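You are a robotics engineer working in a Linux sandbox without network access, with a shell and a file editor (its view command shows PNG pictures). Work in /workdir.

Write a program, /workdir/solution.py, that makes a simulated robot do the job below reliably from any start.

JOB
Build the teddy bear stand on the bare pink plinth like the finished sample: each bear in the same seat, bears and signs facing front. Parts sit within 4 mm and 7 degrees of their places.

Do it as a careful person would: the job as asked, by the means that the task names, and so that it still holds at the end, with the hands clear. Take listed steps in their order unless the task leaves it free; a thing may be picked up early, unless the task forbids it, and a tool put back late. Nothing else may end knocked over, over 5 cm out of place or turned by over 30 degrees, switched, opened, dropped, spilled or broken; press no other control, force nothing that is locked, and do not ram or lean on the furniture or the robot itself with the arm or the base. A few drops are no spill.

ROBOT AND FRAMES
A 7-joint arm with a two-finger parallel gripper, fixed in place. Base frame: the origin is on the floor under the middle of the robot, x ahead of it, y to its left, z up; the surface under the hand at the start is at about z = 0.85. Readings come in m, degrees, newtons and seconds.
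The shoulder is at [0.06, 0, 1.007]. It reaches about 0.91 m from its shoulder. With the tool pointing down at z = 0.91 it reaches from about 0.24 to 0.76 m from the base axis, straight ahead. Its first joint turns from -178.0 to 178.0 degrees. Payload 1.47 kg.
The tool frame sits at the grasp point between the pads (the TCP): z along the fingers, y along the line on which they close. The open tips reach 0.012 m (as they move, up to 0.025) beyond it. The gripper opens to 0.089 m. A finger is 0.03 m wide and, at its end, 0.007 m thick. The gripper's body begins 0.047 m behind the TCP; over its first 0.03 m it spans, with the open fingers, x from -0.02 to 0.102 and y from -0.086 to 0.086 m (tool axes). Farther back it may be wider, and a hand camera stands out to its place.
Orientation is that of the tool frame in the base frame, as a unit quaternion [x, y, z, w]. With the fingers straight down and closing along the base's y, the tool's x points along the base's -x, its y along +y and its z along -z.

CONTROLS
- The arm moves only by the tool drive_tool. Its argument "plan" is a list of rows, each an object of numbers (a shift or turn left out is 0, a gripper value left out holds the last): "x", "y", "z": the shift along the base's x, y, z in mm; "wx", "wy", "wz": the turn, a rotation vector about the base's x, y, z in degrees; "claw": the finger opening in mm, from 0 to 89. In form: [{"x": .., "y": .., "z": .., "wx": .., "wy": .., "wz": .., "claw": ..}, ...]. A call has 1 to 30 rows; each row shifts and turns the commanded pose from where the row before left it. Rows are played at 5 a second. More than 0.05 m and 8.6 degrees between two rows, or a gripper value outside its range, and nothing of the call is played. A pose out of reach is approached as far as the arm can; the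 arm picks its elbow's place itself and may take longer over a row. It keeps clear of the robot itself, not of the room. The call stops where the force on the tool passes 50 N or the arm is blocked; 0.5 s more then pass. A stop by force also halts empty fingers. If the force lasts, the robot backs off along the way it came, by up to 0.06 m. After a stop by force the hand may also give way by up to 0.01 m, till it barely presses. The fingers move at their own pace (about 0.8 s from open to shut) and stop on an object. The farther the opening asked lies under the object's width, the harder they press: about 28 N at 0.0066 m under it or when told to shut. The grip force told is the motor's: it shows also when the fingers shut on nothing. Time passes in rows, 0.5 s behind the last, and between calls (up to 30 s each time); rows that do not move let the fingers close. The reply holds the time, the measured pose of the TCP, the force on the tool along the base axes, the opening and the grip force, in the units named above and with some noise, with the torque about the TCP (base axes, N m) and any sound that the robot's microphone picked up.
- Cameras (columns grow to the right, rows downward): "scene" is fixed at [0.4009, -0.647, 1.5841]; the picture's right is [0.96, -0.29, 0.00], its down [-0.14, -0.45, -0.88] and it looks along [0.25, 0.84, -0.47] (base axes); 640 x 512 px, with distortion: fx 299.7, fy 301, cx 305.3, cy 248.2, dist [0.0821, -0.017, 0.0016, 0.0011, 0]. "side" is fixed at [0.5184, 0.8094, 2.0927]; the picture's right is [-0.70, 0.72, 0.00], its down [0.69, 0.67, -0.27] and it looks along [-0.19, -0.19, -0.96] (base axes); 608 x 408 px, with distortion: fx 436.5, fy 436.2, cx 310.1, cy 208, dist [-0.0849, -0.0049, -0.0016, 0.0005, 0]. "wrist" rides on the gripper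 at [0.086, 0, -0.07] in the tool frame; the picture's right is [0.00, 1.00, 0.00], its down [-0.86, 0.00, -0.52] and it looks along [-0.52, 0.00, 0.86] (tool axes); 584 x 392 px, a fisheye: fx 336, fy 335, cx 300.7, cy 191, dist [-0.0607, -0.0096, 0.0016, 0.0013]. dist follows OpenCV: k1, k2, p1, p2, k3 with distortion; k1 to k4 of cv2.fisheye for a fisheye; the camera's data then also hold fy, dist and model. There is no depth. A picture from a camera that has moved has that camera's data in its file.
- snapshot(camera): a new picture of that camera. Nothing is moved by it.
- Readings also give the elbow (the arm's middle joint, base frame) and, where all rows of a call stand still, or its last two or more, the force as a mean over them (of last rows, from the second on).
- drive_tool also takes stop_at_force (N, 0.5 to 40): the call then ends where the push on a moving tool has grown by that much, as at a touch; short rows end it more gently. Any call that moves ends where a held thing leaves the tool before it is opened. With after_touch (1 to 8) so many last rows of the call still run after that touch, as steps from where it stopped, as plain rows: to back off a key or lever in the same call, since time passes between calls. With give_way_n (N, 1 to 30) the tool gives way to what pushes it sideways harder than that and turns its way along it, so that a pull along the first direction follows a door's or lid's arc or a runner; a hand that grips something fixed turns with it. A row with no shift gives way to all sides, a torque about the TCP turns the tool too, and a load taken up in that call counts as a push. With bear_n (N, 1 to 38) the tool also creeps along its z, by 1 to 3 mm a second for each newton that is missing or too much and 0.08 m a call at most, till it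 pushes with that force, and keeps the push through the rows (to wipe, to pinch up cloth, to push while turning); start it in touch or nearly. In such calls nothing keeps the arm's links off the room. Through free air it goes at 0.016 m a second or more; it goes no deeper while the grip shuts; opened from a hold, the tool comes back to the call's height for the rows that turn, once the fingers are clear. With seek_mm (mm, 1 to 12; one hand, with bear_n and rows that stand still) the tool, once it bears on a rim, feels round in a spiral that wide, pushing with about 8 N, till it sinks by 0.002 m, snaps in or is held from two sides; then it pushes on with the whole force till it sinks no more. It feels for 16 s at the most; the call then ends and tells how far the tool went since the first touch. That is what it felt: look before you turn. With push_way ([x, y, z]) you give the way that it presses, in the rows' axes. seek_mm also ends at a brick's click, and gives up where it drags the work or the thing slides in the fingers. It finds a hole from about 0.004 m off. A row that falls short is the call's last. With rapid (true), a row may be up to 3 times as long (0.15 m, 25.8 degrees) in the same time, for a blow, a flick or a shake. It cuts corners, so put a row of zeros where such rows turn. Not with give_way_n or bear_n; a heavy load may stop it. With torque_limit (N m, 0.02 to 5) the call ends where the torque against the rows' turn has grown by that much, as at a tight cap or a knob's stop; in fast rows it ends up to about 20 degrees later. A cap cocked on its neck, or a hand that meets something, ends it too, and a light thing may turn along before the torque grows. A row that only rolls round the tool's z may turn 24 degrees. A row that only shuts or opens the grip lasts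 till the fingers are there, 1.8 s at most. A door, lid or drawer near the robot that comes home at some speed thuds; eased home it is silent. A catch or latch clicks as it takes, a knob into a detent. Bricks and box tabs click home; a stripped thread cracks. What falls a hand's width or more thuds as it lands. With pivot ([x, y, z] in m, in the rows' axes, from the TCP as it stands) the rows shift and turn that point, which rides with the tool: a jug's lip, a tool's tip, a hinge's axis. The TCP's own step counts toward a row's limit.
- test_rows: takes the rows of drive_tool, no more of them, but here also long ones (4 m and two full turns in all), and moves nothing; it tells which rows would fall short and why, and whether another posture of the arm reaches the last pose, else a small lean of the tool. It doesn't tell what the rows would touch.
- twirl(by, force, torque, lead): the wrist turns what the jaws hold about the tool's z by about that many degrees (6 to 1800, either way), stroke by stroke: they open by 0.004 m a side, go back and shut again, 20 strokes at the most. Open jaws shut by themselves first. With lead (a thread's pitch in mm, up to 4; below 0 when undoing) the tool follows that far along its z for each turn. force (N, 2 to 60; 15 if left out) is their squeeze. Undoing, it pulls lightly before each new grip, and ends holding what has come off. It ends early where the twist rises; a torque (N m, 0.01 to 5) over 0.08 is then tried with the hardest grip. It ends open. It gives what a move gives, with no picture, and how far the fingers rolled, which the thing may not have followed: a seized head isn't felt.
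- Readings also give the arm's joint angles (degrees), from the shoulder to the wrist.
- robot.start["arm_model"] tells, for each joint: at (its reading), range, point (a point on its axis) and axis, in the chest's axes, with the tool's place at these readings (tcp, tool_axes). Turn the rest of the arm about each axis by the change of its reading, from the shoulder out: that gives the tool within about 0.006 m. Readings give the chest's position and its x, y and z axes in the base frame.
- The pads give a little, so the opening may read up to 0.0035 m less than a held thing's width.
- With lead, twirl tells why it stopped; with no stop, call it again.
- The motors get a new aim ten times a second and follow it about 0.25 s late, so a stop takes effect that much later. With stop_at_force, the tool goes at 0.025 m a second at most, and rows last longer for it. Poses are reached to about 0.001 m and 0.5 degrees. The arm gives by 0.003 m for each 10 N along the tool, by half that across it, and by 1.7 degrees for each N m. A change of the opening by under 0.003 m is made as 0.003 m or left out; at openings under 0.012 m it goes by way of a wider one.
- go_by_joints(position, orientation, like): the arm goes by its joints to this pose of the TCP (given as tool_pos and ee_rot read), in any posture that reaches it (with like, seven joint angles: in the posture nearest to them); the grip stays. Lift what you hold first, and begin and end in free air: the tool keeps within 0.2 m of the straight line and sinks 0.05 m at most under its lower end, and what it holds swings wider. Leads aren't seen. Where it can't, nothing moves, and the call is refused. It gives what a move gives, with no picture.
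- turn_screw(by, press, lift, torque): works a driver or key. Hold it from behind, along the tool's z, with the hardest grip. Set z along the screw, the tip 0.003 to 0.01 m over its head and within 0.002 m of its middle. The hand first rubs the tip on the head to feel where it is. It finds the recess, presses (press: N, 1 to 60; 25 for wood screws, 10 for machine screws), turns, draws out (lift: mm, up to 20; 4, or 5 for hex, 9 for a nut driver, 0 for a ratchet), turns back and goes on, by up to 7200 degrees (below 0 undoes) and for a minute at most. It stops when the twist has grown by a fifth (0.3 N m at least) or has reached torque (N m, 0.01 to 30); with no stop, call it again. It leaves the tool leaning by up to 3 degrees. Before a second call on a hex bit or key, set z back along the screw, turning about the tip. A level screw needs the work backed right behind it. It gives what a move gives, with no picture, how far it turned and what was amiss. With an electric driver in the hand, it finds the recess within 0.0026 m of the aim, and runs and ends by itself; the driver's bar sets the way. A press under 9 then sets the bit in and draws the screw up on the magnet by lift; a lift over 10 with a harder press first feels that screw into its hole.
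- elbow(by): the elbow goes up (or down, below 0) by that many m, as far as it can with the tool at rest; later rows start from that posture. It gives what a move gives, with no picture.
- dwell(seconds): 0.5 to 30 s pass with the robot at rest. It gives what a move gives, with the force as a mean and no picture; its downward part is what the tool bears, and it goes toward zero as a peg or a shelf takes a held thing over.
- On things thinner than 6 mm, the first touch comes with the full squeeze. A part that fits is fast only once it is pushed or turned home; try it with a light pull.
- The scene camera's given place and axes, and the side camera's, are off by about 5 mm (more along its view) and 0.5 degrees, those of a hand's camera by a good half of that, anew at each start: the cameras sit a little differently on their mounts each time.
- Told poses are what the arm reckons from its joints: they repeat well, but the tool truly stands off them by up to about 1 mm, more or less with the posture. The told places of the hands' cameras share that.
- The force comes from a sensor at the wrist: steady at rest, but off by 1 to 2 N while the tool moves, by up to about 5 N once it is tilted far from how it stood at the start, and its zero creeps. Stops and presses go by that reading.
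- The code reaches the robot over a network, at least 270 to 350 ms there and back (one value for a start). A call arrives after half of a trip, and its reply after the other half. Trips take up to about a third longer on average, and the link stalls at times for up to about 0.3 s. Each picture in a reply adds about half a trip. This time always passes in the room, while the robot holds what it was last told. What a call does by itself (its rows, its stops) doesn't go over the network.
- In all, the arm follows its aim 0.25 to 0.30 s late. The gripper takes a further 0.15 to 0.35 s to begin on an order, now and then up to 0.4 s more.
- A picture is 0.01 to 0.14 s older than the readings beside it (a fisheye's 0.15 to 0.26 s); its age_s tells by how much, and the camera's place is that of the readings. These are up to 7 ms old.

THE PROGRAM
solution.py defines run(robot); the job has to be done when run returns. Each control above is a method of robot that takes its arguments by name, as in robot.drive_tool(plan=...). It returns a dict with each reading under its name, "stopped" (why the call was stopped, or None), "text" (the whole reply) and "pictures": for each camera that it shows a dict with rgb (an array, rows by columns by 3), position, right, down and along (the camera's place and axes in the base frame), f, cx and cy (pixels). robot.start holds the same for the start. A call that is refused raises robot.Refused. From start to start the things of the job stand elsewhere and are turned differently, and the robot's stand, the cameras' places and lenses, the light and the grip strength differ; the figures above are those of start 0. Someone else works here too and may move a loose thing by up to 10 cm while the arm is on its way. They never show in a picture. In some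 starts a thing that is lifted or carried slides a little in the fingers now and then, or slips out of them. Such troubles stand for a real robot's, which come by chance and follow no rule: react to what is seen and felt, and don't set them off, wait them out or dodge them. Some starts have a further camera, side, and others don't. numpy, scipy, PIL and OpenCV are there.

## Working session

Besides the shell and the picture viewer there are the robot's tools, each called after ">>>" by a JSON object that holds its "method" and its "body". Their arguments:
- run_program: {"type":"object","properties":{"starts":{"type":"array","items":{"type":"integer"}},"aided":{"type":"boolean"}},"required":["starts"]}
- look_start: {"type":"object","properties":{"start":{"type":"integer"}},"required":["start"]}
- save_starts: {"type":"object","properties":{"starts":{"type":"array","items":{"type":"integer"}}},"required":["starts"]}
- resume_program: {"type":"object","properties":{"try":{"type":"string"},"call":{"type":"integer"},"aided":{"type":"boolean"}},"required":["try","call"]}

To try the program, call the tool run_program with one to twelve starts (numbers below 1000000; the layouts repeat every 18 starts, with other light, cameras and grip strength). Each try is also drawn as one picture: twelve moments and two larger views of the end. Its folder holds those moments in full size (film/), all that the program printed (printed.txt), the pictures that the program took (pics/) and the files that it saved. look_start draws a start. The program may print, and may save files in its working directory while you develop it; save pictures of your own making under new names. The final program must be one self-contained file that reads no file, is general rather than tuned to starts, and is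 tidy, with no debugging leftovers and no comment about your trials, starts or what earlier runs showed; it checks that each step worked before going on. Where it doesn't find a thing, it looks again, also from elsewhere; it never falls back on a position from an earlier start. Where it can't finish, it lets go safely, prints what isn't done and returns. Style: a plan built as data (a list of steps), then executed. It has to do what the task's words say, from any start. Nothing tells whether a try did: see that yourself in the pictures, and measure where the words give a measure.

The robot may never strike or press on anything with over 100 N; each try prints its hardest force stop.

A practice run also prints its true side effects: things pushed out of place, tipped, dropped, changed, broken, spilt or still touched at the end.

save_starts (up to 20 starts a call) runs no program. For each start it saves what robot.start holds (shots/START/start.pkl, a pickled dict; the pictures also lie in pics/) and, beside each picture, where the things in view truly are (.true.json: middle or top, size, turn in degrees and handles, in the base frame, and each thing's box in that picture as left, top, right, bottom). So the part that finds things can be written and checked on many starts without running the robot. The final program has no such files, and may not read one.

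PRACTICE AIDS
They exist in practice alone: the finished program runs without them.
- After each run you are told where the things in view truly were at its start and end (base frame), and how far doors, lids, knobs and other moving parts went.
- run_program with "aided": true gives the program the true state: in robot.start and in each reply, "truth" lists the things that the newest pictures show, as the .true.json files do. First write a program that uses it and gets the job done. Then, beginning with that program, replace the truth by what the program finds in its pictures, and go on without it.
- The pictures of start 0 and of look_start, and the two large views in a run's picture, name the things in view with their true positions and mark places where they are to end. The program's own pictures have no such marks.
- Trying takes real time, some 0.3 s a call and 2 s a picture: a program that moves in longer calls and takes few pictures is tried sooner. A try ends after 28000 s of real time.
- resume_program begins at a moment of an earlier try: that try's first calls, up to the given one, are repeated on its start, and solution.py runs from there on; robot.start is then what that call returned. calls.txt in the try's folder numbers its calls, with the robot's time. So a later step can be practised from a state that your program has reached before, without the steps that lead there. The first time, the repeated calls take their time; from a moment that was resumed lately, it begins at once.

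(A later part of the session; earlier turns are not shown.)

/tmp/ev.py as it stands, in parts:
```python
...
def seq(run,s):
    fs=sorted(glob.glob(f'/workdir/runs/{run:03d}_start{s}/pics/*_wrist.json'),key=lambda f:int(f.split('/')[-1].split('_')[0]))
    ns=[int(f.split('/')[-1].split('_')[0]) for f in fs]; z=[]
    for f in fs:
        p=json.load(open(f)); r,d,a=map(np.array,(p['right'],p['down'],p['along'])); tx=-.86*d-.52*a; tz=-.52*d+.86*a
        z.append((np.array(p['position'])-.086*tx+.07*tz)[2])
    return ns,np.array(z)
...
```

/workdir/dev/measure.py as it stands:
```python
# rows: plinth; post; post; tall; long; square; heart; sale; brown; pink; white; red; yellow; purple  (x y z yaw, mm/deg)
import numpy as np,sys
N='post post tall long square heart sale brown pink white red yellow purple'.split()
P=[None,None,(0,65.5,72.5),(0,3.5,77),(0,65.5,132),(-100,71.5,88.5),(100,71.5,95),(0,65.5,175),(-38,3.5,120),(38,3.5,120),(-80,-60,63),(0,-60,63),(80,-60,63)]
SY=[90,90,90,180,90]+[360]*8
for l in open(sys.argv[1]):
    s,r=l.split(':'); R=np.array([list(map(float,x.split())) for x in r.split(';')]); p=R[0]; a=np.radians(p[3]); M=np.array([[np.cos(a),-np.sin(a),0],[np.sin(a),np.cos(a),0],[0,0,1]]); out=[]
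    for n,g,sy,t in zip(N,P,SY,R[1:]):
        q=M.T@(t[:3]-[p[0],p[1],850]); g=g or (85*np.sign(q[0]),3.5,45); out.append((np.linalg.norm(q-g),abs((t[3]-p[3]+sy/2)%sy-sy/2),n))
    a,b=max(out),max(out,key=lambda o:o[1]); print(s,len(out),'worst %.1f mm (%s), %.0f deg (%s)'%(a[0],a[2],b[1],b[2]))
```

View /tmp/m.png

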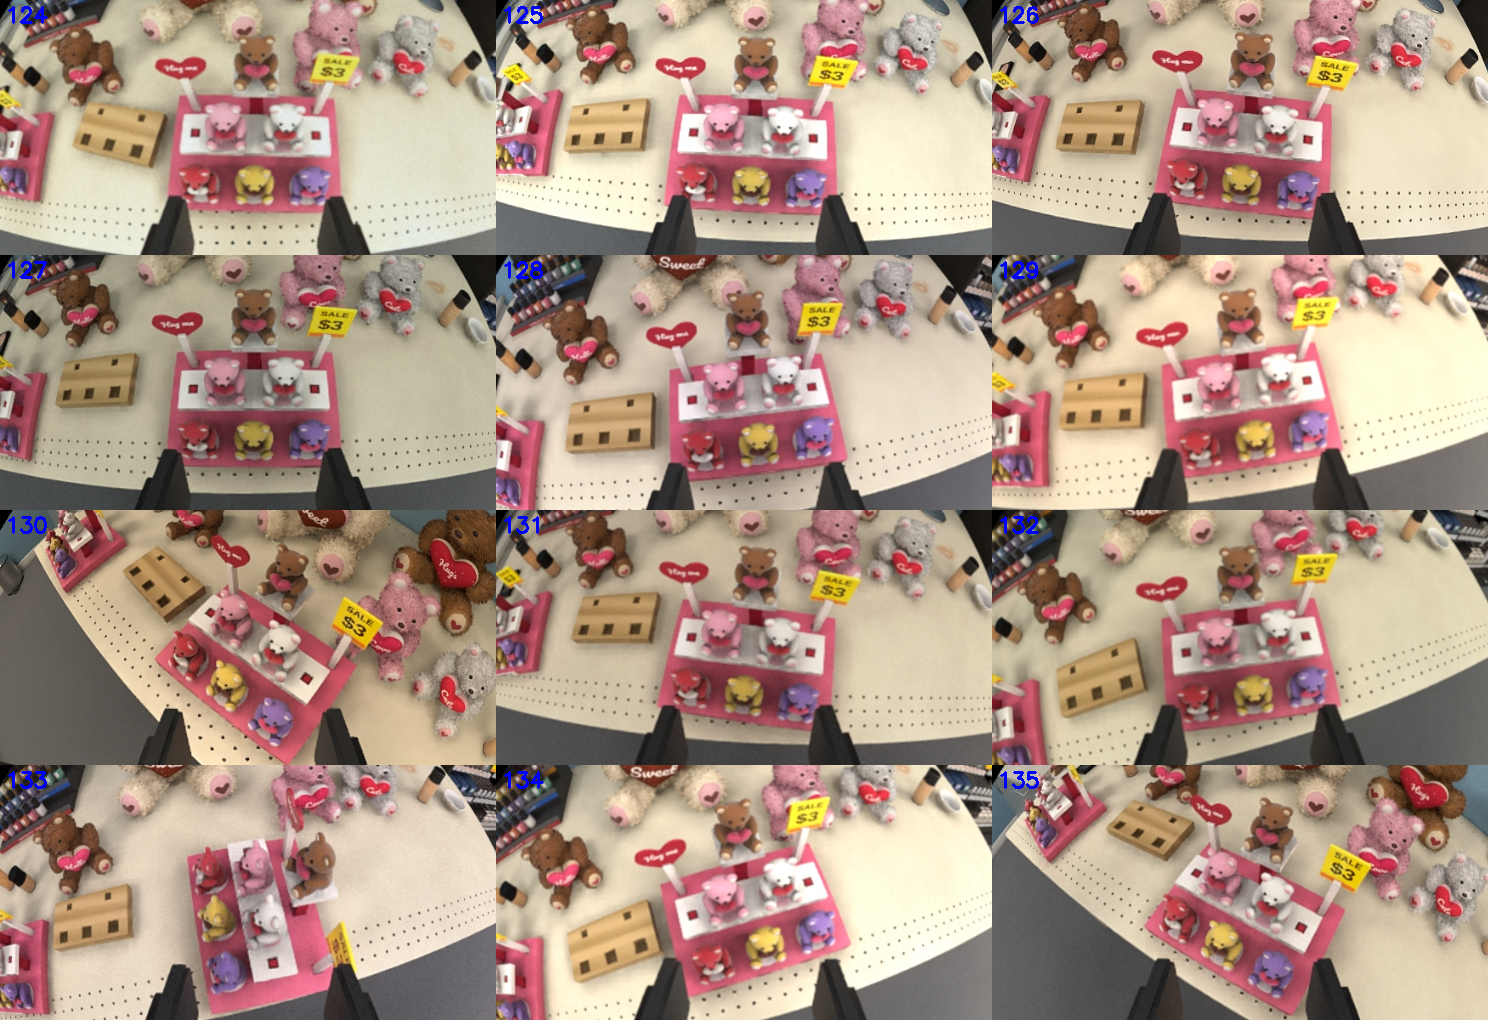

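```bash
cd /workdir && cat /tmp/ev.py; for s in 126 128 129 130 135; do echo $s; cat runs/043_start$s/printed.txt | head -5; done; python - <<'E'
exec(open('/tmp/ev.py').read())
for s in (126,128,129,130,135):
    print(s); print(seq(43,s))
E
```

```text
import glob,json,sys,numpy as np,re
def seq(run,s):
    fs=sorted(glob.glob(f'/workdir/runs/{run:03d}_start{s}/pics/*_wrist.json'),key=lambda f:int(f.split('/')[-1].split('_')[0]))
    ns=[int(f.split('/')[-1].split('_')[0]) for f in fs]; z=[]
    for f in fs:
        p=json.load(open(f)); r,d,a=map(np.array,(p['right'],p['down'],p['along'])); tx=-.86*d-.52*a; tz=-.52*d+.86*a
        z.append((np.array(p['position'])-.086*tx+.07*tz)[2])
    return ns,np.array(z)
if __name__=='__main__':
  for s in (112,115,116,117,119,120,121,123):
    ns,z=seq(40,s); t=''.join('H' if h>1.115 else '.' for h in z)
    print(s,t); print('   ',[(m.start(),ns[m.start()-1],len(m.group())) for m in re.finditer(r'(?<=\.)H{3,}',t)])
126
pink bear: the pink bear is not as it was
The stand is built.
128
square step: the square step is not as it was
The stand is built.
129
left post: the left post is not where it was
pink bear: the pink bear is not as it was
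The stand is built.
130
square step: stopped in row 5: the held thing left the tool; the commanded pose is now the measured one
The stand is built.
135
yellow bear: the yellow bear is not as it was
tall post: the tall post is not as it was
The stand is built.
112 HHHHHHHHHHHHHHHHHHHHHHHHHHH.......H...HHHH.......H..........H.......H.......H......H.HHHH.......H.......H.......H.......H.......H.......H.......H.......HHH
    [(38, 134, 4), (85, 288, 4), (152, 494, 3)]
115 HHHHHHHHHHHHHHHHHHHHHHHHHHHHH.......H...........H.......H.......H.......H.......H.......H.......H.......H.......HHHHHHHHHHHHHHHHHHH.......H....H....HHHH.......H.......HHH
    [(112, 367, 19), (148, 478, 4), (167, 535, 3)]
116 .HHHHHHHHHHHHHHHHHHHHH.......H.......H........H.......H..HHHH......H.......H.......H.......H.......H.......H.......H.......H.......H.......HHH
    [(1, 0, 21), (57, 194, 4), (139, 451, 3)]
117 HHHHHHHHHHHHHHHHHHHHHHH.......H........H.......H.HHHH.......H.......H.......H.......H.......H.......H.......H.......H.......H.......HHH
    [(49, 169, 4), (132, 428, 3)]
119 HHHHHHHHHHHHHHHHHHHHHH.......H.......H.............H.......H.......H...HHHH.......H.......HHHH.......H.......H.......H.......H.......H.......H.......HHH
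    [(71, 233, 4), (90, 298, 4), (149, 477, 3)]
120 HHHHHHHHHHHHHHHHHHHHHHHHHHHHH.......H.......H.......H.......H.......H.......H........HHHH.......HHHH.......H.HHHH.......H.......H.HHHH.......H.......H.......HHHH.......HHHHHH
    [(85, 281, 4), (96, 317, 4), (109, 358, 4), (130, 424, 4), (157, 508, 4), (168, 541, 6)]
121 .HHHHHHHHHHHHHHHHHHHHHHHHHHHHH.......H.......H.......H.......H..HHHHHHH.......H.......H.......H.......H.......H.......H.......H.......H.......HHH
    [(1, 0, 29), (64, 219, 7), (142, 461, 3)]
123 .HHHHHHHHHHHHHHHHHHHHHHHHHHHH.......H.......H.......H.......H.......H.......H.......H.......H.......H.HHHHHHH.......H.......H.......H.......HHH
    [(1, 0, 28), (102, 336, 7), (140, 454, 3)]
126
([0, 4, 8, 12, 16, 20, 23, 27, 31, 34, 38, 42, 45, 49, 52, 57, 61, 65, 69, 71, 75, 79, 83, 85, 87, 92, 97, 99, 103, 106, 110, 112, 115, 119, 124, 126, 130, 133, 137, 139, 141, 143, 145, 150, 155, 157, 160, 164, 167, 169, 171, 176, 181, 183, 186, 189, 193, 195, 197, 202, 206, 208, 212, 215, 218, 221, 223, 227, 231, 234, 240, 243, 247, 250, 253, 256, 259, 262, 264, 267, 271, 275, 277, 280, 284, 287, 289, 291, 295, 300, 302, 305, 308, 311, 314, 316, 320, 324, 326, 330, 333, 336, 338, 340, 344, 349, 351, 354, 357, 360, 363, 365, 369, 373, 375, 378, 381, 385, 387, 389, 393, 397, 399, 403, 406, 409, 411, 413, 417, 421, 425, 428], array([1.158625  , 1.17058732, 1.12919029, 1.12966824, 1.12892383,
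       1.17152072, 1.17179997, 1.1709101 , 1.17121514, 1.17139483,
       1.17093781, 1.17122292, 1.17118962, 1.17130932, 1.16384002,
       1.14137994, 1.19238278, 1.14158438, 1.12922265, 0.96325298,
       0.90733286, 0.90837176, 0.96889997, 0.94958495, 0.93759622,
       0.96122924, 1.12931692, 0.96784126, 0.90797536, 0.90822068,
       0.97029712, 0.95121137, 0.93810761, 0.96114362, 1.12911207,
       0.92889704, 0.87808578, 0.87827811, 0.99567733, 0.97516606,
       0.97516606, 0.97520456, 0.96321958, 0.99423085, 1.12939218,
       0.97752444, 0.91782444, 0.91825972, 0.98008843, 0.95999218,
       0.94793868, 0.98948092, 1.12968843, 0.97684491, 0.91723442,
       0.91921759, 0.98001641, 0.96024491, 0.94894491, 0.99036667,
       1.12946111, 0.97724866, 0.91798154, 0.91858781, 0.98034115,
       0.96003442, 0.94734866, 0.98960514, 1.12930021, 0.97746538,
       1.13466832, 1.14190855, 1.13456976, 1.12938843, 0.97840021,
       0.91801759, 0.91916852, 1.03656976, 1.0173375 , 1.00545551,
       1.04749774, 1.12913925, 0.97929002, 0.91932176, 0.91870376,
       1.0375192 , 1.01700871, 1.0051192 , 1.04668695, 1.1293089 ,
       1.02937042, 0.97007418, 0.96969218, 1.02542135, 1.00542135,
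       0.99351759, 1.01642135, 1.12964738, 0.93399892, 0.87470268,
       0.87480268, 1.04845669, 1.02803868, 1.01594244, 1.04607407,
       1.12966784, 1.07253782, 1.01740683, 1.01683934, 1.07357279,
       1.05357279, 1.04044805, 1.06389351, 1.12971512, 1.06442819,
       1.00479712, 1.00470761, 1.06055242, 1.04086667, 1.02826667,
       1.05182444, 1.12903688, 0.97828092, 0.91818092, 0.9184269 ,
       1.09100268, 1.07155242, 1.05948843, 1.10093442, 1.17464991,
       1.18891839, 1.17488865]))
128
([0, 6, 10, 14, 18, 21, 25, 28, 32, 36, 40, 43, 47, 51, 54, 58, 62, 66, 70, 74, 76, 80, 84, 88, 90, 92, 97, 102, 104, 108, 111, 115, 117, 119, 124, 129, 131, 134, 138, 141, 143, 146, 150, 155, 157, 161, 164, 167, 170, 172, 176, 181, 183, 186, 190, 193, 195, 198, 202, 207, 209, 212, 215, 219, 221, 223, 227, 232, 234, 237, 240, 244, 246, 248, 252, 257, 259, 262, 265, 269, 271, 273, 277, 281, 284, 287, 290, 293, 295, 301, 305, 307, 310, 313, 317, 319, 321, 325, 330, 332, 335, 338, 341, 343, 346, 350, 354, 356, 359, 362, 366, 368, 370, 374, 378, 380, 387, 394, 397, 399, 402, 405, 409, 411, 413, 417, 421, 423, 426, 429, 433, 435, 437, 441, 445, 448, 451], array([1.11225674, 1.17090622, 1.17129793, 1.12844806, 1.12917575,
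       1.12832074, 1.1875357 , 1.17144051, 1.1714123 , 1.1714264 ,
       1.17170026, 1.17163781, 1.17109871, 1.17131244, 1.17129638,
       1.1640162 , 1.14175162, 1.15241008, 1.14090188, 1.12931821,
       0.96734922, 0.9078269 , 0.90815736, 0.96876667, 0.94946667,
       0.93726667, 0.96134866, 1.12922135, 1.07675864, 1.01697289,
       1.01721204, 1.07256538, 1.05294738, 1.04084738, 1.06406914,
       1.12955623, 1.06545726, 1.00534301, 1.00525521, 1.05975299,
       1.04007099, 1.02797099, 1.05205299, 1.12836302, 1.02893004,
       0.96863184, 0.96973622, 1.02414182, 1.00427407, 0.99255607,
       1.01669959, 1.12918324, 0.94531598, 0.90607405, 0.90541223,
       0.96638544, 0.94608168, 0.93468544, 0.94337948, 1.12948957,
       0.93371508, 0.87612933, 0.87631884, 0.99312933, 0.97273309,
       0.96091133, 0.99188206, 1.12944311, 0.97745926, 0.91736487,
       0.91764686, 0.97942006, 0.9592163 , 0.94720581, 0.98880206,
       1.1291716 , 0.97778843, 0.91779701, 0.91808714, 0.97937974,
       0.95939398, 0.94769774, 0.98949774, 1.12948843, 0.97752006,
       0.91765489, 0.91779465, 0.95287783, 0.93293879, 0.96328102,
       1.12961127, 0.97847526, 0.9184715 , 0.91892671, 0.97943498,
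       0.95922449, 0.94798473, 0.9896425 , 1.12914816, 0.97269082,
       0.91759516, 0.91769833, 1.03611605, 1.0156123 , 1.0033483 ,
       1.04558976, 1.12934592, 0.97794292, 0.91781067, 0.91807844,
       1.03661418, 1.01572843, 1.00392467, 1.04638193, 1.12947042,
       0.93456914, 1.14319044, 1.14313515, 1.12914603, 0.92730237,
       0.87769658, 0.8773911 , 1.05024212, 1.02976841, 1.01745714,
       1.04834978, 1.12938467, 0.97675607, 0.91693688, 0.91819712,
       1.09045057, 1.07004682, 1.05896482, 1.10092506, 1.17396416,
       1.17123122, 1.17378541]))
129
([0, 6, 10, 13, 17, 21, 25, 28, 32, 36, 39, 43, 47, 50, 54, 58, 62, 66, 70, 73, 77, 81, 87, 90, 94, 97, 100, 103, 107, 110, 113, 115, 120, 125, 127, 130, 134, 137, 140, 142, 146, 151, 153, 157, 160, 163, 165, 168, 172, 177, 179, 182, 185, 189, 191, 193, 198, 202, 204, 208, 211, 214, 217, 219, 221, 223, 225, 229, 234, 236, 239, 242, 246, 248, 250, 254, 259, 261, 264, 267, 272, 274, 276, 280, 285, 287, 290, 293, 296, 299, 301, 305, 309, 311, 318, 321, 324, 328, 330, 333, 336, 339, 341, 344, 348, 352, 354, 357, 360, 364, 366, 368, 372, 376, 378, 381, 384, 388, 390, 392, 396, 400, 402, 406, 409, 412, 414, 416, 420, 425, 427, 430, 433, 436, 438, 440, 444, 449, 452, 455], array([1.11377526, 1.17152447, 1.1291816 , 1.12972458, 1.12838031,
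       1.17072214, 1.17102654, 1.17151463, 1.17121124, 1.17080259,
       1.17145659, 1.17128201, 1.17125659, 1.17125775, 1.18590316,
       1.15192608, 1.13742824, 1.15140908, 1.14126689, 1.16914696,
       1.14154445, 1.12912572, 1.1403314 , 1.13652383, 1.14018268,
       1.12948714, 0.9678462 , 0.90754244, 0.90769326, 0.96882377,
       0.94881328, 0.93761328, 0.96091703, 1.12933652, 1.0723953 ,
       1.01642864, 1.01672004, 1.07182238, 1.05185088, 1.03993287,
       1.06363793, 1.12987526, 1.06407577, 1.00561178, 1.00450051,
       1.05906152, 1.03925777, 1.02727202, 1.05142552, 1.12932388,
       0.96502219, 0.90822219, 0.90720794, 0.96946537, 0.94986162,
       0.93688713, 0.95996781, 1.12924053, 0.93447222, 0.87418405,
       0.87416482, 0.99114794, 0.97055798, 0.95925798, 0.95885119,
       0.95842068, 0.95844553, 0.99027284, 1.12915489, 0.97813195,
       0.91742819, 0.91765298, 0.97835926, 0.95856976, 0.94659152,
       0.98914126, 1.12924866, 0.9768251 , 0.9171536 , 0.91763066,
       0.97816302, 0.95885551, 0.94717351, 0.9891195 , 1.1295642 ,
       0.9776822 , 0.91728276, 0.91765669, 0.97872315, 0.95874491,
       0.94693442, 0.98837665, 1.12968467, 0.97790581, 1.13973837,
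       1.12434534, 1.14005881, 1.12935551, 0.97760885, 0.91774059,
       0.91794306, 1.035161  , 1.01544676, 1.003861  , 1.045943  ,
       1.12889336, 0.97764866, 0.91773066, 0.91811641, 1.03494244,
       1.01570643, 1.00352819, 1.04574491, 1.12946571, 1.02692053,
       0.9696603 , 0.96869536, 1.02325485, 1.00407661, 0.99185485,
       1.01579837, 1.12900597, 0.92930597, 0.87810847, 0.87785714,
       1.04880597, 1.02910972, 1.01840221, 1.04884227, 1.12939712,
       0.97782937, 0.91741512, 0.91781199, 1.08991759, 1.0705356 ,
       1.05842135, 1.10037407, 1.1732029 , 1.18701386, 1.17348592]))
130
([0, 4, 13, 17, 20, 24, 28, 32, 35, 39, 43, 46, 50, 54, 57, 61, 65, 67, 71, 75, 79, 81, 84, 89, 94, 96, 100, 103, 107, 109, 111, 116, 121, 123, 127, 130, 134, 136, 138, 140, 143, 145, 149, 154, 156, 160, 163, 167, 169, 171, 175, 180, 182, 186, 189, 192, 195, 197, 201, 206, 208, 211, 214, 218, 220, 225, 230, 232, 235, 238, 242, 244, 246, 250, 255, 257, 260, 263, 267, 269, 271, 275, 279, 282, 285, 288, 291, 293, 295, 300, 304, 306, 309, 313, 316, 318, 320, 324, 329, 331, 334, 337, 347, 350, 353, 356, 359, 362, 365, 368, 370, 372, 377, 381, 383, 386, 389, 392, 395, 397, 401, 405, 407, 410, 413, 417, 419, 421, 425, 429, 431, 434, 437, 441, 443, 445, 449, 453, 456, 460], array([1.19670324, 1.17132072, 1.17108434, 1.1284605 , 1.12870155,
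       1.12884054, 1.17099197, 1.17153392, 1.17100932, 1.17135659,
       1.17112745, 1.17137551, 1.17103807, 1.17125673, 1.17129573,
       1.18620316, 1.12945726, 0.96819104, 0.90847697, 0.90868729,
       0.96886672, 0.94915623, 0.93765999, 0.96144198, 1.12955674,
       0.96869053, 0.9087547 , 0.90884028, 0.96998575, 0.94898575,
       0.93749326, 0.9615715 , 1.12971042, 0.93341418, 0.87444991,
       0.87474268, 0.99181441, 0.97182866, 0.95944964, 0.95943144,
       0.95993915, 0.95977119, 0.99109618, 1.12928776, 0.97741008,
       0.91711759, 0.91872937, 0.98035242, 0.96153442, 0.94913442,
       0.99014867, 1.12924738, 0.97729645, 0.91778843, 0.91814922,
       0.97941266, 0.9595269 , 0.9480089 , 0.9892909 , 1.12874903,
       0.97594977, 0.91864226, 0.91848882, 0.95318074, 0.93307698,
       0.96401508, 1.12943806, 0.97753442, 0.91766291, 0.9187356 ,
       0.97956734, 0.95918534, 0.94790334, 0.99013184, 1.1294536 ,
       0.97751019, 0.91760268, 0.91778843, 1.03662253, 1.01647227,
       1.00412253, 1.04536476, 1.12925726, 0.97798951, 0.91775777,
       0.919289  , 1.03631391, 1.01691766, 1.00481391, 1.04711766,
       1.12980268, 1.02853688, 0.9691642 , 0.96960077, 1.02508776,
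       1.00545175, 0.99300525, 1.01639774, 1.12915489, 0.93387289,
       0.87387289, 0.87421574, 1.1389605 , 1.16633342, 1.13898189,
       1.12933499, 0.9337586 , 0.87315299, 0.87474862, 1.04784866,
       1.02726667, 1.01558467, 1.04555854, 1.12971137, 1.0765089 ,
       1.01653375, 1.01734171, 1.0736089 , 1.0534269 , 1.0415269 ,
       1.06432819, 1.12950273, 1.06552227, 1.00490802, 1.00500495,
       1.06081903, 1.03993703, 1.02784454, 1.05207628, 1.12981759,
       0.97707536, 0.91745736, 0.91801137, 1.09105422, 1.07120124,
       1.05840124, 1.09956524, 1.17436194, 1.17113861, 1.17467065]))
135
([0, 5, 8, 12, 16, 19, 23, 27, 30, 34, 38, 42, 45, 49, 53, 56, 60, 63, 67, 71, 75, 79, 83, 85, 89, 92, 96, 98, 100, 105, 110, 112, 116, 119, 123, 125, 128, 132, 137, 139, 143, 146, 150, 152, 154, 157, 161, 166, 168, 175, 178, 181, 185, 187, 190, 193, 197, 199, 201, 206, 210, 212, 215, 219, 222, 224, 227, 231, 235, 237, 241, 244, 247, 249, 252, 256, 260, 262, 266, 269, 272, 274, 276, 281, 285, 287, 290, 293, 297, 299, 301, 305, 309, 311, 318, 321, 324, 327, 329, 333, 336, 339, 341, 343, 347, 352, 354, 357, 360, 363, 365, 368, 372, 376, 378, 381, 384, 388, 390, 392, 396, 400, 402, 405, 408, 412, 414, 416, 420, 424, 426, 430, 433, 436, 438, 440, 444, 448, 451, 455], array([1.191089  , 1.17110181, 1.17090246, 1.18719801, 1.17156531,
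       1.12881698, 1.1290272 , 1.12885608, 1.1713132 , 1.17140854,
       1.17110467, 1.17189713, 1.1712925 , 1.17199352, 1.17130855,
       1.1715123 , 1.17082823, 1.18591068, 1.19878959, 1.15385468,
       1.13762979, 1.1535605 , 1.12985736, 0.9676536 , 0.90787351,
       0.90804171, 0.96865304, 0.94868529, 0.93723879, 0.96049645,
       1.12922746, 0.96213781, 0.9070303 , 0.90803122, 0.96836814,
       0.9485719 , 0.93676438, 0.96039366, 1.12961528, 0.93200748,
       0.87698692, 0.87700748, 0.9934719 , 0.97337446, 0.97379443,
       0.96229819, 0.99262476, 1.128961  , 0.97700396, 1.12803891,
       1.12413277, 1.12798814, 1.12910015, 0.97686038, 0.91789264,
       0.91834109, 0.97930514, 0.9589803 , 0.94668405, 0.9895803 ,
       1.12956667, 0.97650206, 0.91694804, 0.91815725, 0.97832197,
       0.95893997, 0.94675422, 0.98897974, 1.12907783, 0.97727912,
       0.91747536, 0.91797912, 0.97873806, 0.95855231, 0.94655607,
       0.98882124, 1.1293983 , 0.97761255, 0.91675669, 0.91816605,
       1.03605736, 1.0166356 , 1.0043356 , 1.04607783, 1.12926111,
       0.97744491, 0.91704866, 0.91751075, 1.0360107 , 1.0155822 ,
       1.00351821, 1.04541512, 1.12932135, 1.02849454, 1.1434765 ,
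       1.14900091, 1.14294476, 1.12971493, 1.0294698 , 0.96938848,
       0.96945999, 1.02388695, 1.00348695, 0.99240495, 1.01615145,
       1.12945982, 0.93426667, 0.87424866, 0.87345231, 1.04668405,
       1.02640206, 1.0146983 , 1.04392993, 1.12955317, 1.07719967,
       1.01757842, 1.01754617, 1.0722747 , 1.0521927 , 1.04001744,
       1.06440319, 1.12952774, 1.06553925, 1.00556843, 1.0054535 ,
       1.05960649, 1.03981024, 1.02767424, 1.05232074, 1.12897536,
       0.97767536, 0.91735674, 0.91781512, 1.08992006, 1.0701983 ,
       1.05850206, 1.1007983 , 1.17336518, 1.17003563, 1.17407116]))
```

```bash
cd /workdir && python - <<'E'
import glob,cv2,numpy as np
rows=[(126,(231,234,243,250)),(128,(378,380,387,397)),(129,(12,81,90,97)),(129,(309,311,321,328)),(135,(166,168,178,185)),(135,(309,311,321,327)),(130,(334,337,350,356))]
ims=[]
for s,ns in rows:
    for n in ns:
        f=glob.glob(f'/workdir/runs/043_start{s}/pics/{n:03d}_wrist.png') or glob.glob(f'/workdir/runs/043_start{s}/pics/{n+1:03d}_wrist.png')
        ims.append(cv2.putText(cv2.resize(cv2.imread(f[0]),None,fx=.6,fy=.6),f'{s}/{n}',(5,18),0,.55,(255,0,0),2))
cv2.imwrite('/tmp/m.png',np.vstack([np.hstack(ims[i:i+4]) for i in range(0,len(ims),4)]))
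E
```

```text
(no output)
```

View /tmp/m.png

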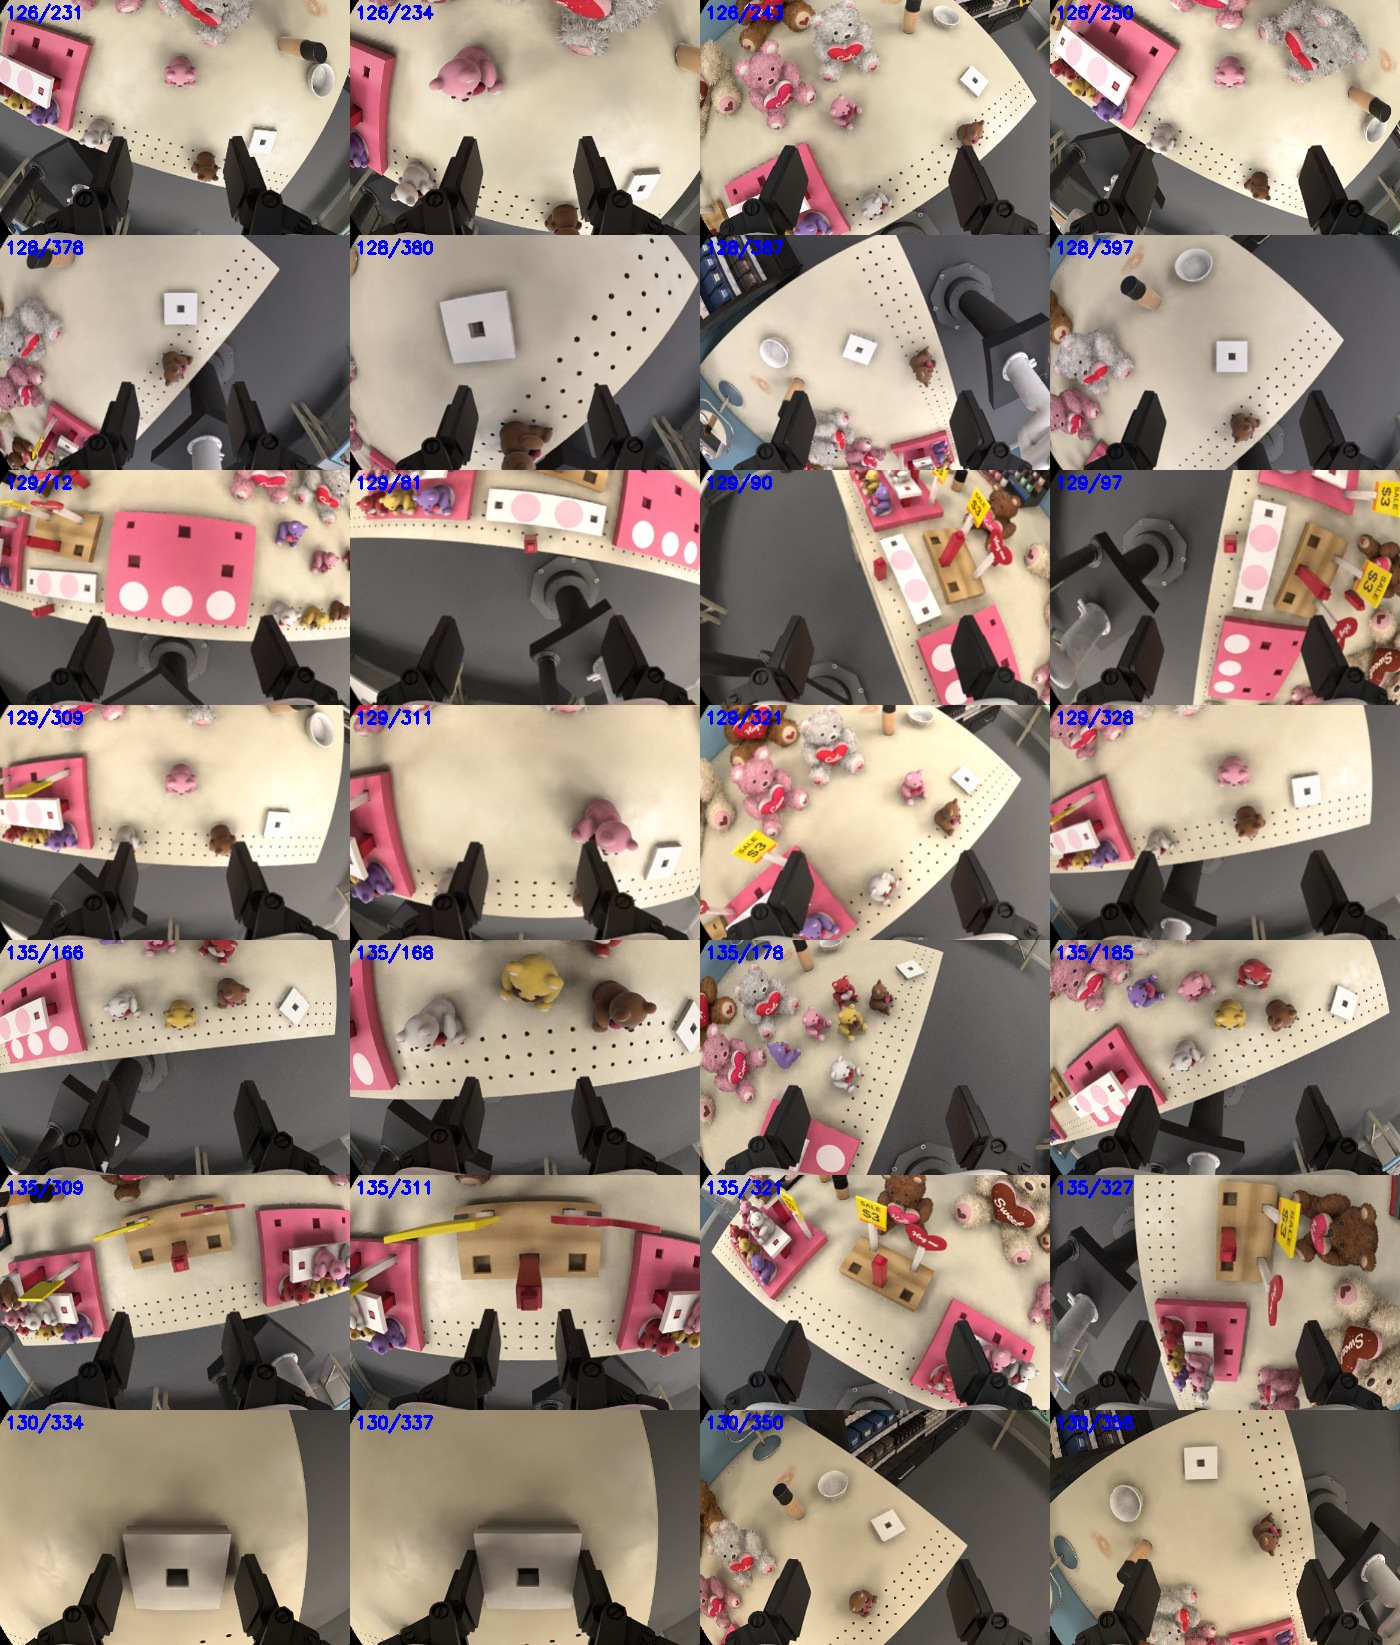

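>>> {"method": "run_program", "body": {"starts": [136,137,138,139,140,141]}}

```text
start 136: the program ran to its end; ended at 684 s after 401 calls; force stops 0; side effects: none; picture: runs/044_start136/film.png
truly, at the start (base frame, m): bear stand plinth middle [0.296, 0.366, 0.863], turned -45.0 degrees; short post middle [0.091, 0.761, 0.887], turned -173.0 degrees; short post middle [0.32, 0.553, 0.887], turned -119.0 degrees; tall post middle [0.12, 0.581, 0.92], turned -64.0 degrees; long step middle [0.05, 0.495, 0.856], turned -44.0 degrees; square step middle [0.652, 0.03, 0.856], turned -155.0 degrees; heart sign middle [0.195, 0.564, 0.936], turned -64.0 degrees; sale sign middle [0.153, 0.65, 0.943], turned -64.0 degrees; pocket bear middle [0.541, 0.049, 0.887], turned -31.0 degrees; pocket bear middle [0.55, 0.184, 0.887], turned -14.0 degrees; pocket bear middle [0.385, 0.19, 0.887], turned -26.0 degrees; pocket bear middle [0.675, 0.137, 0.887], turned -40.0 degrees; pocket bear middle [0.474, 0.125, 0.887], turned -76.0 degrees; pocket bear middle [0.481, 0.281, 0.887], turned -70.0 degrees; post holder middle [0.145, 0.593, 0.862], turned -64.0 degrees
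truly, at the end (base frame, m): bear stand plinth middle [0.296, 0.366, 0.863], turned -45.0 degrees; short post middle [0.359, 0.309, 0.895], turned 45.0 degrees; short post middle [0.238, 0.43, 0.895], turned -135.0 degrees; tall post middle [0.342, 0.413, 0.922], turned -45.0 degrees; long step middle [0.298, 0.37, 0.927], turned -45.0 degrees; square step middle [0.342, 0.414, 0.982], turned -135.0 degrees; heart sign middle [0.275, 0.488, 0.938], turned -45.0 degrees; sale sign middle [0.417, 0.347, 0.945], turned -45.0 degrees; pocket bear middle [0.342, 0.413, 1.025], turned -44.0 degrees; pocket bear middle [0.27, 0.395, 0.97], turned -44.0 degrees; pocket bear middle [0.324, 0.342, 0.97], turned -44.0 degrees; pocket bear middle [0.197, 0.38, 0.913], turned -45.0 degrees; pocket bear middle [0.254, 0.323, 0.913], turned -43.0 degrees; pocket bear middle [0.31, 0.267, 0.913], turned -45.0 degrees; post holder middle [0.145, 0.593, 0.862], turned -64.0 degrees; little teddy bear middle [0.539, 0.424, 0.907]
yellow bear: the yellow bear is not as it was
The stand is built.

start 137: the program ran to its end; ended at 727 s after 407 calls; force stops 0; side effects: none; picture: runs/044_start137/film.png
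truly, at the start (base frame, m): bear stand plinth middle [0.401, 0.382, 0.863], turned -53.0 degrees; short post middle [0.426, 0.678, 0.887], turned 36.0 degrees; short post middle [0.54, 0.543, 0.887], turned 132.0 degrees; tall post middle [0.233, 0.583, 0.92], turned -52.0 degrees; long step middle [0.131, 0.575, 0.856], turned -46.0 degrees; square step middle [0.777, 0.039, 0.856], turned 146.0 degrees; heart sign middle [0.309, 0.583, 0.936], turned -52.0 degrees; sale sign middle [0.25, 0.658, 0.943], turned -52.0 degrees; pocket bear middle [0.666, 0.026, 0.887], turned -46.0 degrees; pocket bear middle [0.678, 0.236, 0.887], turned -19.0 degrees; pocket bear middle [0.504, 0.193, 0.887], turned 40.0 degrees; pocket bear middle [0.745, 0.149, 0.887], turned -49.0 degrees; pocket bear middle [0.593, 0.143, 0.887], turned -50.0 degrees; pocket bear middle [0.588, 0.266, 0.887], turned -39.0 degrees; post holder middle [0.255, 0.601, 0.862], turned -52.0 degrees
truly, at the end (base frame, m): bear stand plinth middle [0.401, 0.382, 0.863], turned -53.0 degrees; short post middle [0.456, 0.317, 0.895], turned 38.0 degrees; short post middle [0.352, 0.452, 0.895], turned 128.0 degrees; tall post middle [0.453, 0.422, 0.922], turned -52.0 degrees; long step middle [0.404, 0.384, 0.927], turned -53.0 degrees; square step middle [0.454, 0.422, 0.982], turned -143.0 degrees; heart sign middle [0.398, 0.504, 0.938], turned -53.0 degrees; sale sign middle [0.519, 0.346, 0.945], turned -52.0 degrees; pocket bear middle [0.453, 0.421, 1.025], turned -52.0 degrees; pocket bear middle [0.38, 0.414, 0.97], turned -52.0 degrees; pocket bear middle [0.427, 0.353, 0.97], turned -51.0 degrees; pocket bear middle [0.305, 0.408, 0.913], turned -53.0 degrees; pocket bear middle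 [0.353, 0.345, 0.913], turned -52.0 degrees; pocket bear middle [0.402, 0.281, 0.913], turned -52.0 degrees; post holder middle [0.255, 0.601, 0.862], turned -52.0 degrees; little teddy bear middle [0.645, 0.46, 0.907]
square step: stopped in row 17: the held thing left the tool; the commanded pose is now the measured one
The stand is built.

start 138: the program ran to its end; ended at 666 s after 394 calls; force stops 0; side effects: none; picture: runs/044_start138/film.png
truly, at the start (base frame, m): bear stand plinth middle [0.31, 0.428, 0.863], turned -42.0 degrees; short post middle [0.182, 0.553, 0.887], turned -74.0 degrees; short post middle [0.176, 0.725, 0.887], turned -83.0 degrees; tall post middle [0.112, 0.643, 0.92], turned -45.0 degrees; long step middle [0.045, 0.576, 0.856], turned -46.0 degrees; square step middle [0.704, 0.08, 0.856], turned 2.0 degrees; heart sign middle [0.189, 0.651, 0.936], turned -45.0 degrees; sale sign middle [0.121, 0.719, 0.943], turned -45.0 degrees; pocket bear middle [0.543, 0.1, 0.887], turned -37.0 degrees; pocket bear middle [0.565, 0.272, 0.887], turned -33.0 degrees; pocket bear middle [0.4, 0.236, 0.887], turned -24.0 degrees; pocket bear middle [0.663, 0.227, 0.887], turned -71.0 degrees; pocket bear middle [0.476, 0.191, 0.887], turned -51.0 degrees; pocket bear middle [0.457, 0.301, 0.887], turned -54.0 degrees
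truly, at the end (base frame, m): bear stand plinth middle [0.31, 0.428, 0.863], turned -42.0 degrees; short post middle [0.249, 0.488, 0.895], turned -132.0 degrees; short post middle [0.376, 0.374, 0.895], turned 138.0 degrees; tall post middle [0.354, 0.477, 0.922], turned -42.0 degrees; long step middle [0.313, 0.432, 0.927], turned -42.0 degrees; square step middle [0.354, 0.477, 0.982], turned 48.0 degrees; heart sign middle [0.283, 0.549, 0.938], turned -42.0 degrees; sale sign middle [0.433, 0.415, 0.945], turned -42.0 degrees; pocket bear middle [0.354, 0.477, 1.025], turned -41.0 degrees; pocket bear middle [0.284, 0.456, 0.97], turned -42.0 degrees; pocket bear middle [0.341, 0.406, 0.97], turned -41.0 degrees; pocket bear middle [0.211, 0.437, 0.913], turned -41.0 degrees; pocket bear middle [0.27, 0.384, 0.913], turned -42.0 degrees; pocket bear middle [0.33, 0.33, 0.913], turned -42.0 degrees; post holder middle [0.132, 0.663, 0.862], turned -45.0 degrees; little teddy bear middle [0.539, 0.495, 0.907]
The stand is built.

start 139: the program ran to its end; ended at 771 s after 427 calls; force stops 0; side effects: none; picture: runs/044_start139/film.png
truly, at the start (base frame, m): bear stand plinth middle [0.289, 0.436, 0.863], turned -46.0 degrees; short post middle [0.047, 0.75, 0.887], turned 94.0 degrees; short post middle [0.405, 0.524, 0.887], turned -121.0 degrees; tall post middle [0.127, 0.634, 0.92], turned -50.0 degrees; long step middle [0.006, 0.589, 0.856], turned -44.0 degrees; square step middle [0.721, 0.1, 0.856], turned 113.0 degrees; heart sign middle [0.204, 0.636, 0.936], turned -50.0 degrees; sale sign middle [0.142, 0.71, 0.943], turned -50.0 degrees; pocket bear middle [0.566, 0.129, 0.887], turned -44.0 degrees;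 pocket bear middle [0.581, 0.273, 0.887], turned -45.0 degrees; pocket bear middle [0.43, 0.238, 0.887], turned -20.0 degrees; pocket bear middle [0.637, 0.188, 0.887], turned -47.0 degrees; pocket bear middle [0.492, 0.174, 0.887], turned -148.0 degrees; pocket bear middle [0.516, 0.383, 0.887], turned -54.0 degrees; post holder middle [0.148, 0.652, 0.862], turned -50.0 degrees
truly, at the end (base frame, m): bear stand plinth middle [0.289, 0.436, 0.863], turned -46.0 degrees; short post middle [0.351, 0.377, 0.895], turned 134.0 degrees; short post middle [0.233, 0.499, 0.895], turned -136.0 degrees; tall post middle [0.337, 0.481, 0.922], turned -46.0 degrees; long step middle [0.292, 0.439, 0.927], turned -46.0 degrees; square step middle [0.337, 0.482, 0.982], turned 134.0 degrees; heart sign middle [0.272, 0.557, 0.938], turned -46.0 degrees; sale sign middle [0.411, 0.413, 0.945], turned -46.0 degrees; pocket bear middle [0.336, 0.481, 1.025], turned -46.0 degrees; pocket bear middle [0.265, 0.465, 0.97], turned -45.0 degrees; pocket bear middle [0.319, 0.411, 0.97], turned -47.0 degrees; pocket bear middle [0.191, 0.452, 0.913], turned -46.0 degrees; pocket bear middle [0.246, 0.395, 0.913], turned -47.0 degrees; pocket bear middle [0.302, 0.336, 0.913], turned -46.0 degrees; post holder middle [0.149, 0.652, 0.862], turned -50.0 degrees; little teddy bear middle [0.539, 0.495, 0.907]
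white bear: the white bear has moved
The stand is built.

start 140: the program ran to its end; ended at 742 s after 433 calls; force stops 0; side effects: none; picture: runs/044_start140/film.png
truly, at the start (base frame, m): bear stand plinth middle [0.326, 0.43, 0.863], turned -45.0 degrees; short post middle [0.111, 0.514, 0.887], turned -132.0 degrees; short post middle [0.381, 0.688, 0.887], turned -166.0 degrees; tall post middle [0.168, 0.637, 0.92], turned -46.0 degrees; long step middle [0.119, 0.585, 0.856], turned -44.0 degrees; square step middle [0.702, -0.026, 0.856], turned -68.0 degrees; heart sign middle [0.244, 0.645, 0.936], turned -46.0 degrees; sale sign middle [0.177, 0.713, 0.943], turned -46.0 degrees; pocket bear middle [0.64, 0.111, 0.887], turned -37.0 degrees; pocket bear middle [0.617, 0.256, 0.887], turned -20.0 degrees; pocket bear middle [0.462, 0.256, 0.887], turned -128.0 degrees; pocket bear middle [0.708, 0.192, 0.887], turned -21.0 degrees; pocket bear middle [0.523, 0.188, 0.887], turned -170.0 degrees; pocket bear middle [0.52, 0.364, 0.887], turned -47.0 degrees; post holder middle [0.188, 0.657, 0.862], turned -46.0 degrees
truly, at the end (base frame, m): bear stand plinth middle [0.326, 0.43, 0.863], turned -45.0 degrees; short post middle [0.389, 0.373, 0.895], turned -135.0 degrees; short post middle [0.268, 0.493, 0.895], turned 135.0 degrees; tall post middle [0.372, 0.477, 0.922], turned -45.0 degrees; long step middle [0.329, 0.433, 0.927], turned -45.0 degrees; square step middle [0.372, 0.477, 0.982], turned -45.0 degrees; heart sign middle [0.305, 0.552, 0.938], turned -45.0 degrees; sale sign middle [0.448, 0.411, 0.945], turned -45.0 degrees; pocket bear middle [0.372, 0.477, 1.025], turned -44.0 degrees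; pocket bear middle [0.301, 0.459, 0.97], turned -45.0 degrees; pocket bear middle [0.356, 0.406, 0.97], turned -45.0 degrees; pocket bear middle [0.227, 0.444, 0.913], turned -45.0 degrees; pocket bear middle [0.283, 0.387, 0.913], turned -46.0 degrees; pocket bear middle [0.341, 0.331, 0.913], turned -45.0 degrees; post holder middle [0.188, 0.656, 0.862], turned -45.0 degrees; little teddy bear middle [0.61, 0.495, 0.907]
red bear: the red bear is not as it was
The stand is built.

start 141: the program ran to its end; ended at 697 s after 392 calls; force stops 0; side effects: none; picture: runs/044_start141/film.png
truly, at the start (base frame, m): bear stand plinth middle [0.278, 0.417, 0.863], turned -49.0 degrees; short post middle [0.095, 0.724, 0.887], turned -177.0 degrees; short post middle [-0.063, 0.537, 0.887], turned 151.0 degrees; tall post middle [0.066, 0.609, 0.92], turned -46.0 degrees; long step middle [0.013, 0.55, 0.856], turned -44.0 degrees; square step middle [0.709, -0.033, 0.856], turned -57.0 degrees; heart sign middle [0.143, 0.616, 0.936], turned -46.0 degrees; sale sign middle [0.076, 0.685, 0.943], turned -46.0 degrees; pocket bear middle [0.524, 0.024, 0.887], turned -27.0 degrees; pocket bear middle [0.534, 0.233, 0.887], turned -152.0 degrees; pocket bear middle [0.384, 0.22, 0.887], turned -31.0 degrees; pocket bear middle [0.579, 0.151, 0.887], turned 160.0 degrees; pocket bear middle [0.452, 0.159, 0.887], turned -80.0 degrees; pocket bear middle [0.482, 0.326, 0.887], turned -50.0 degrees
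truly, at the end (base frame, m): bear stand plinth middle [0.278, 0.417, 0.863], turned -49.0 degrees; short post middle [0.336, 0.355, 0.895], turned 41.0 degrees; short post middle [0.226, 0.484, 0.895], turned 131.0 degrees; tall post middle [0.328, 0.46, 0.922], turned -49.0 degrees; long step middle [0.28, 0.42, 0.927], turned -50.0 degrees; square step middle [0.328, 0.46, 0.982], turned 40.0 degrees; heart sign middle [0.267, 0.54, 0.938], turned -49.0 degrees; sale sign middle [0.397, 0.388, 0.945], turned -49.0 degrees; pocket bear middle [0.326, 0.459, 1.025], turned -48.0 degrees; pocket bear middle [0.256, 0.448, 0.97], turned -48.0 degrees; pocket bear middle [0.304, 0.39, 0.97], turned -48.0 degrees; pocket bear middle [0.18, 0.438, 0.913], turned -49.0 degrees; pocket bear middle [0.232, 0.378, 0.913], turned -49.0 degrees; pocket bear middle [0.284, 0.317, 0.913], turned -49.0 degrees; post holder middle [0.086, 0.628, 0.862], turned -46.0 degrees; little teddy bear middle [0.504, 0.459, 0.907]
The stand is built.
```

```bash
cd /workdir && cat > /tmp/r44.txt <<'E'
136:296 366 863 -45;359 309 895 45;238 430 895 -135;342 413 922 -45;298 370 927 -45;342 414 982 -135;275 488 938 -45;417 347 945 -45;342 413 1025 -44;270 395 970 -44;324 342 970 -44;197 380 913 -45;254 323 913 -43;310 267 913 -45
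137:401 382 863 -53;456 317 895 38;352 452 895 128;453 422 922 -52;404 384 927 -53;454 422 982 -143;398 504 938 -53;519 346 945 -52;453 421 1025 -52;380 414 970 -52;427 353 970 -51;305 408 913 -53;353 345 913 -52;402 281 913 -52
138:310 428 863 -42;249 488 895 -132;376 374 895 138;354 477 922 -42;313 432 927 -42;354 477 982 48;283 549 938 -42;433 415 945 -42;354 477 1025 -41;284 456 970 -42;341 406 970 -41;211 437 913 -41;270 384 913 -42;330 330 913 -42
139:289 436 863 -46;351 377 895 134;233 499 895 -136;337 481 922 -46;292 439 927 -46;337 482 982 134;272 557 938 -46;411 413 945 -46;336 481 1025 -46;265 465 970 -45;319 411 970 -47;191 452 913 -46;246 395 913 -47;302 336 913 -46
140:326 430 863 -45;389 373 895 -135;268 493 895 135;372 477 922 -45;329 433 927 -45;372 477 982 -45;305 552 938 -45;448 411 945 -45;372 477 1025 -44;301 459 970 -45;356 406 970 -45;227 444 913 -45;283 387 913 -46;341 331 913 -45
141:278 417 863 -49;336 355 895 41;226 484 895 131;328 460 922 -49;280 420 927 -50;328 460 982 40;267 540 938 -49;397 388 945 -49;326 459 1025 -48;256 448 970 -48;304 390 970 -48;180 438 913 -49;232 378 913 -49;284 317 913 -49
E
python dev/measure.py /tmp/r44.txt; cmp solution.py dev/final_043.py && echo same; grep -nE "open\(|pickle|truth|start [0-9]|TODO" solution.py
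python - <<'E'
import glob,cv2,numpy as np,re
exec(open('/tmp/ev.py').read().split("if __name__")[0])
def pic(s,n,z=.6):
    f=f'/workdir/runs/044_start{s}/pics/{n:03d}_wrist.png'
    return cv2.putText(cv2.resize(cv2.imread(f),None,fx=z,fy=z),f'{s}/{n}',(5,18),0,.55,(255,0,0),2)
ims=[pic(s,seq(44,s)[0][-2]) for s in range(136,142)]; ims+= [ims[0]*0]*2
for s in (136,137,139,140):
    ns,z=seq(44,s); t=''.join('H' if h>1.115 else '.' for h in z); ev=[m.start() for m in re.finditer(r'(?<=\.)H{4,}',t) if m.start()>3]; print(s,t,ev)
    i=ev[0]; ims+=[pic(s,ns[k]) for k in (i-2,i-1,i+1,i+3)]
cv2.imwrite('/tmp/m.png',np.vstack([np.hstack(ims[i:i+4]) for i in range(0,len(ims),4)]))
E
```

```text
136 13 worst 1.7 mm (square), 2 deg (yellow)
137 13 worst 1.8 mm (red), 2 deg (white)
138 13 worst 1.5 mm (long), 1 deg (brown)
139 13 worst 1.3 mm (sale), 1 deg (pink)
140 13 worst 1.4 mm (sale), 1 deg (brown)
141 13 worst 1.7 mm (brown), 1 deg (long)
same
136 HHHHHHHHHHHHHHHHHHHHHHHHHHH.......H.......H.......H.......H.HHHH.......H.......H.......H.......H.......H.......H.......H.......H.......HHH [60]
137 HHHHHHHHHHHHHHHHHHHHHH.......H.......H.............H.......H.......H.......H.......H.......H.......H...HHHH.......H.......H.......H.......HHH [103]
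139 HHHHHHHHHHHHHHHHHHHHHHHHHHHHHHH.......H.......H........H.......H.......H.......H.......H..HHHHHHH.......H.......H.......H.......H.......H.......HHH [90]
140 HHHHHHHHHHHHHHHHHHHHHHH........H.......H.......H.......H...........H.......H.HHHHHHH.......H......H.......H.......H.......H.......H.......H.......HHH [77]
```

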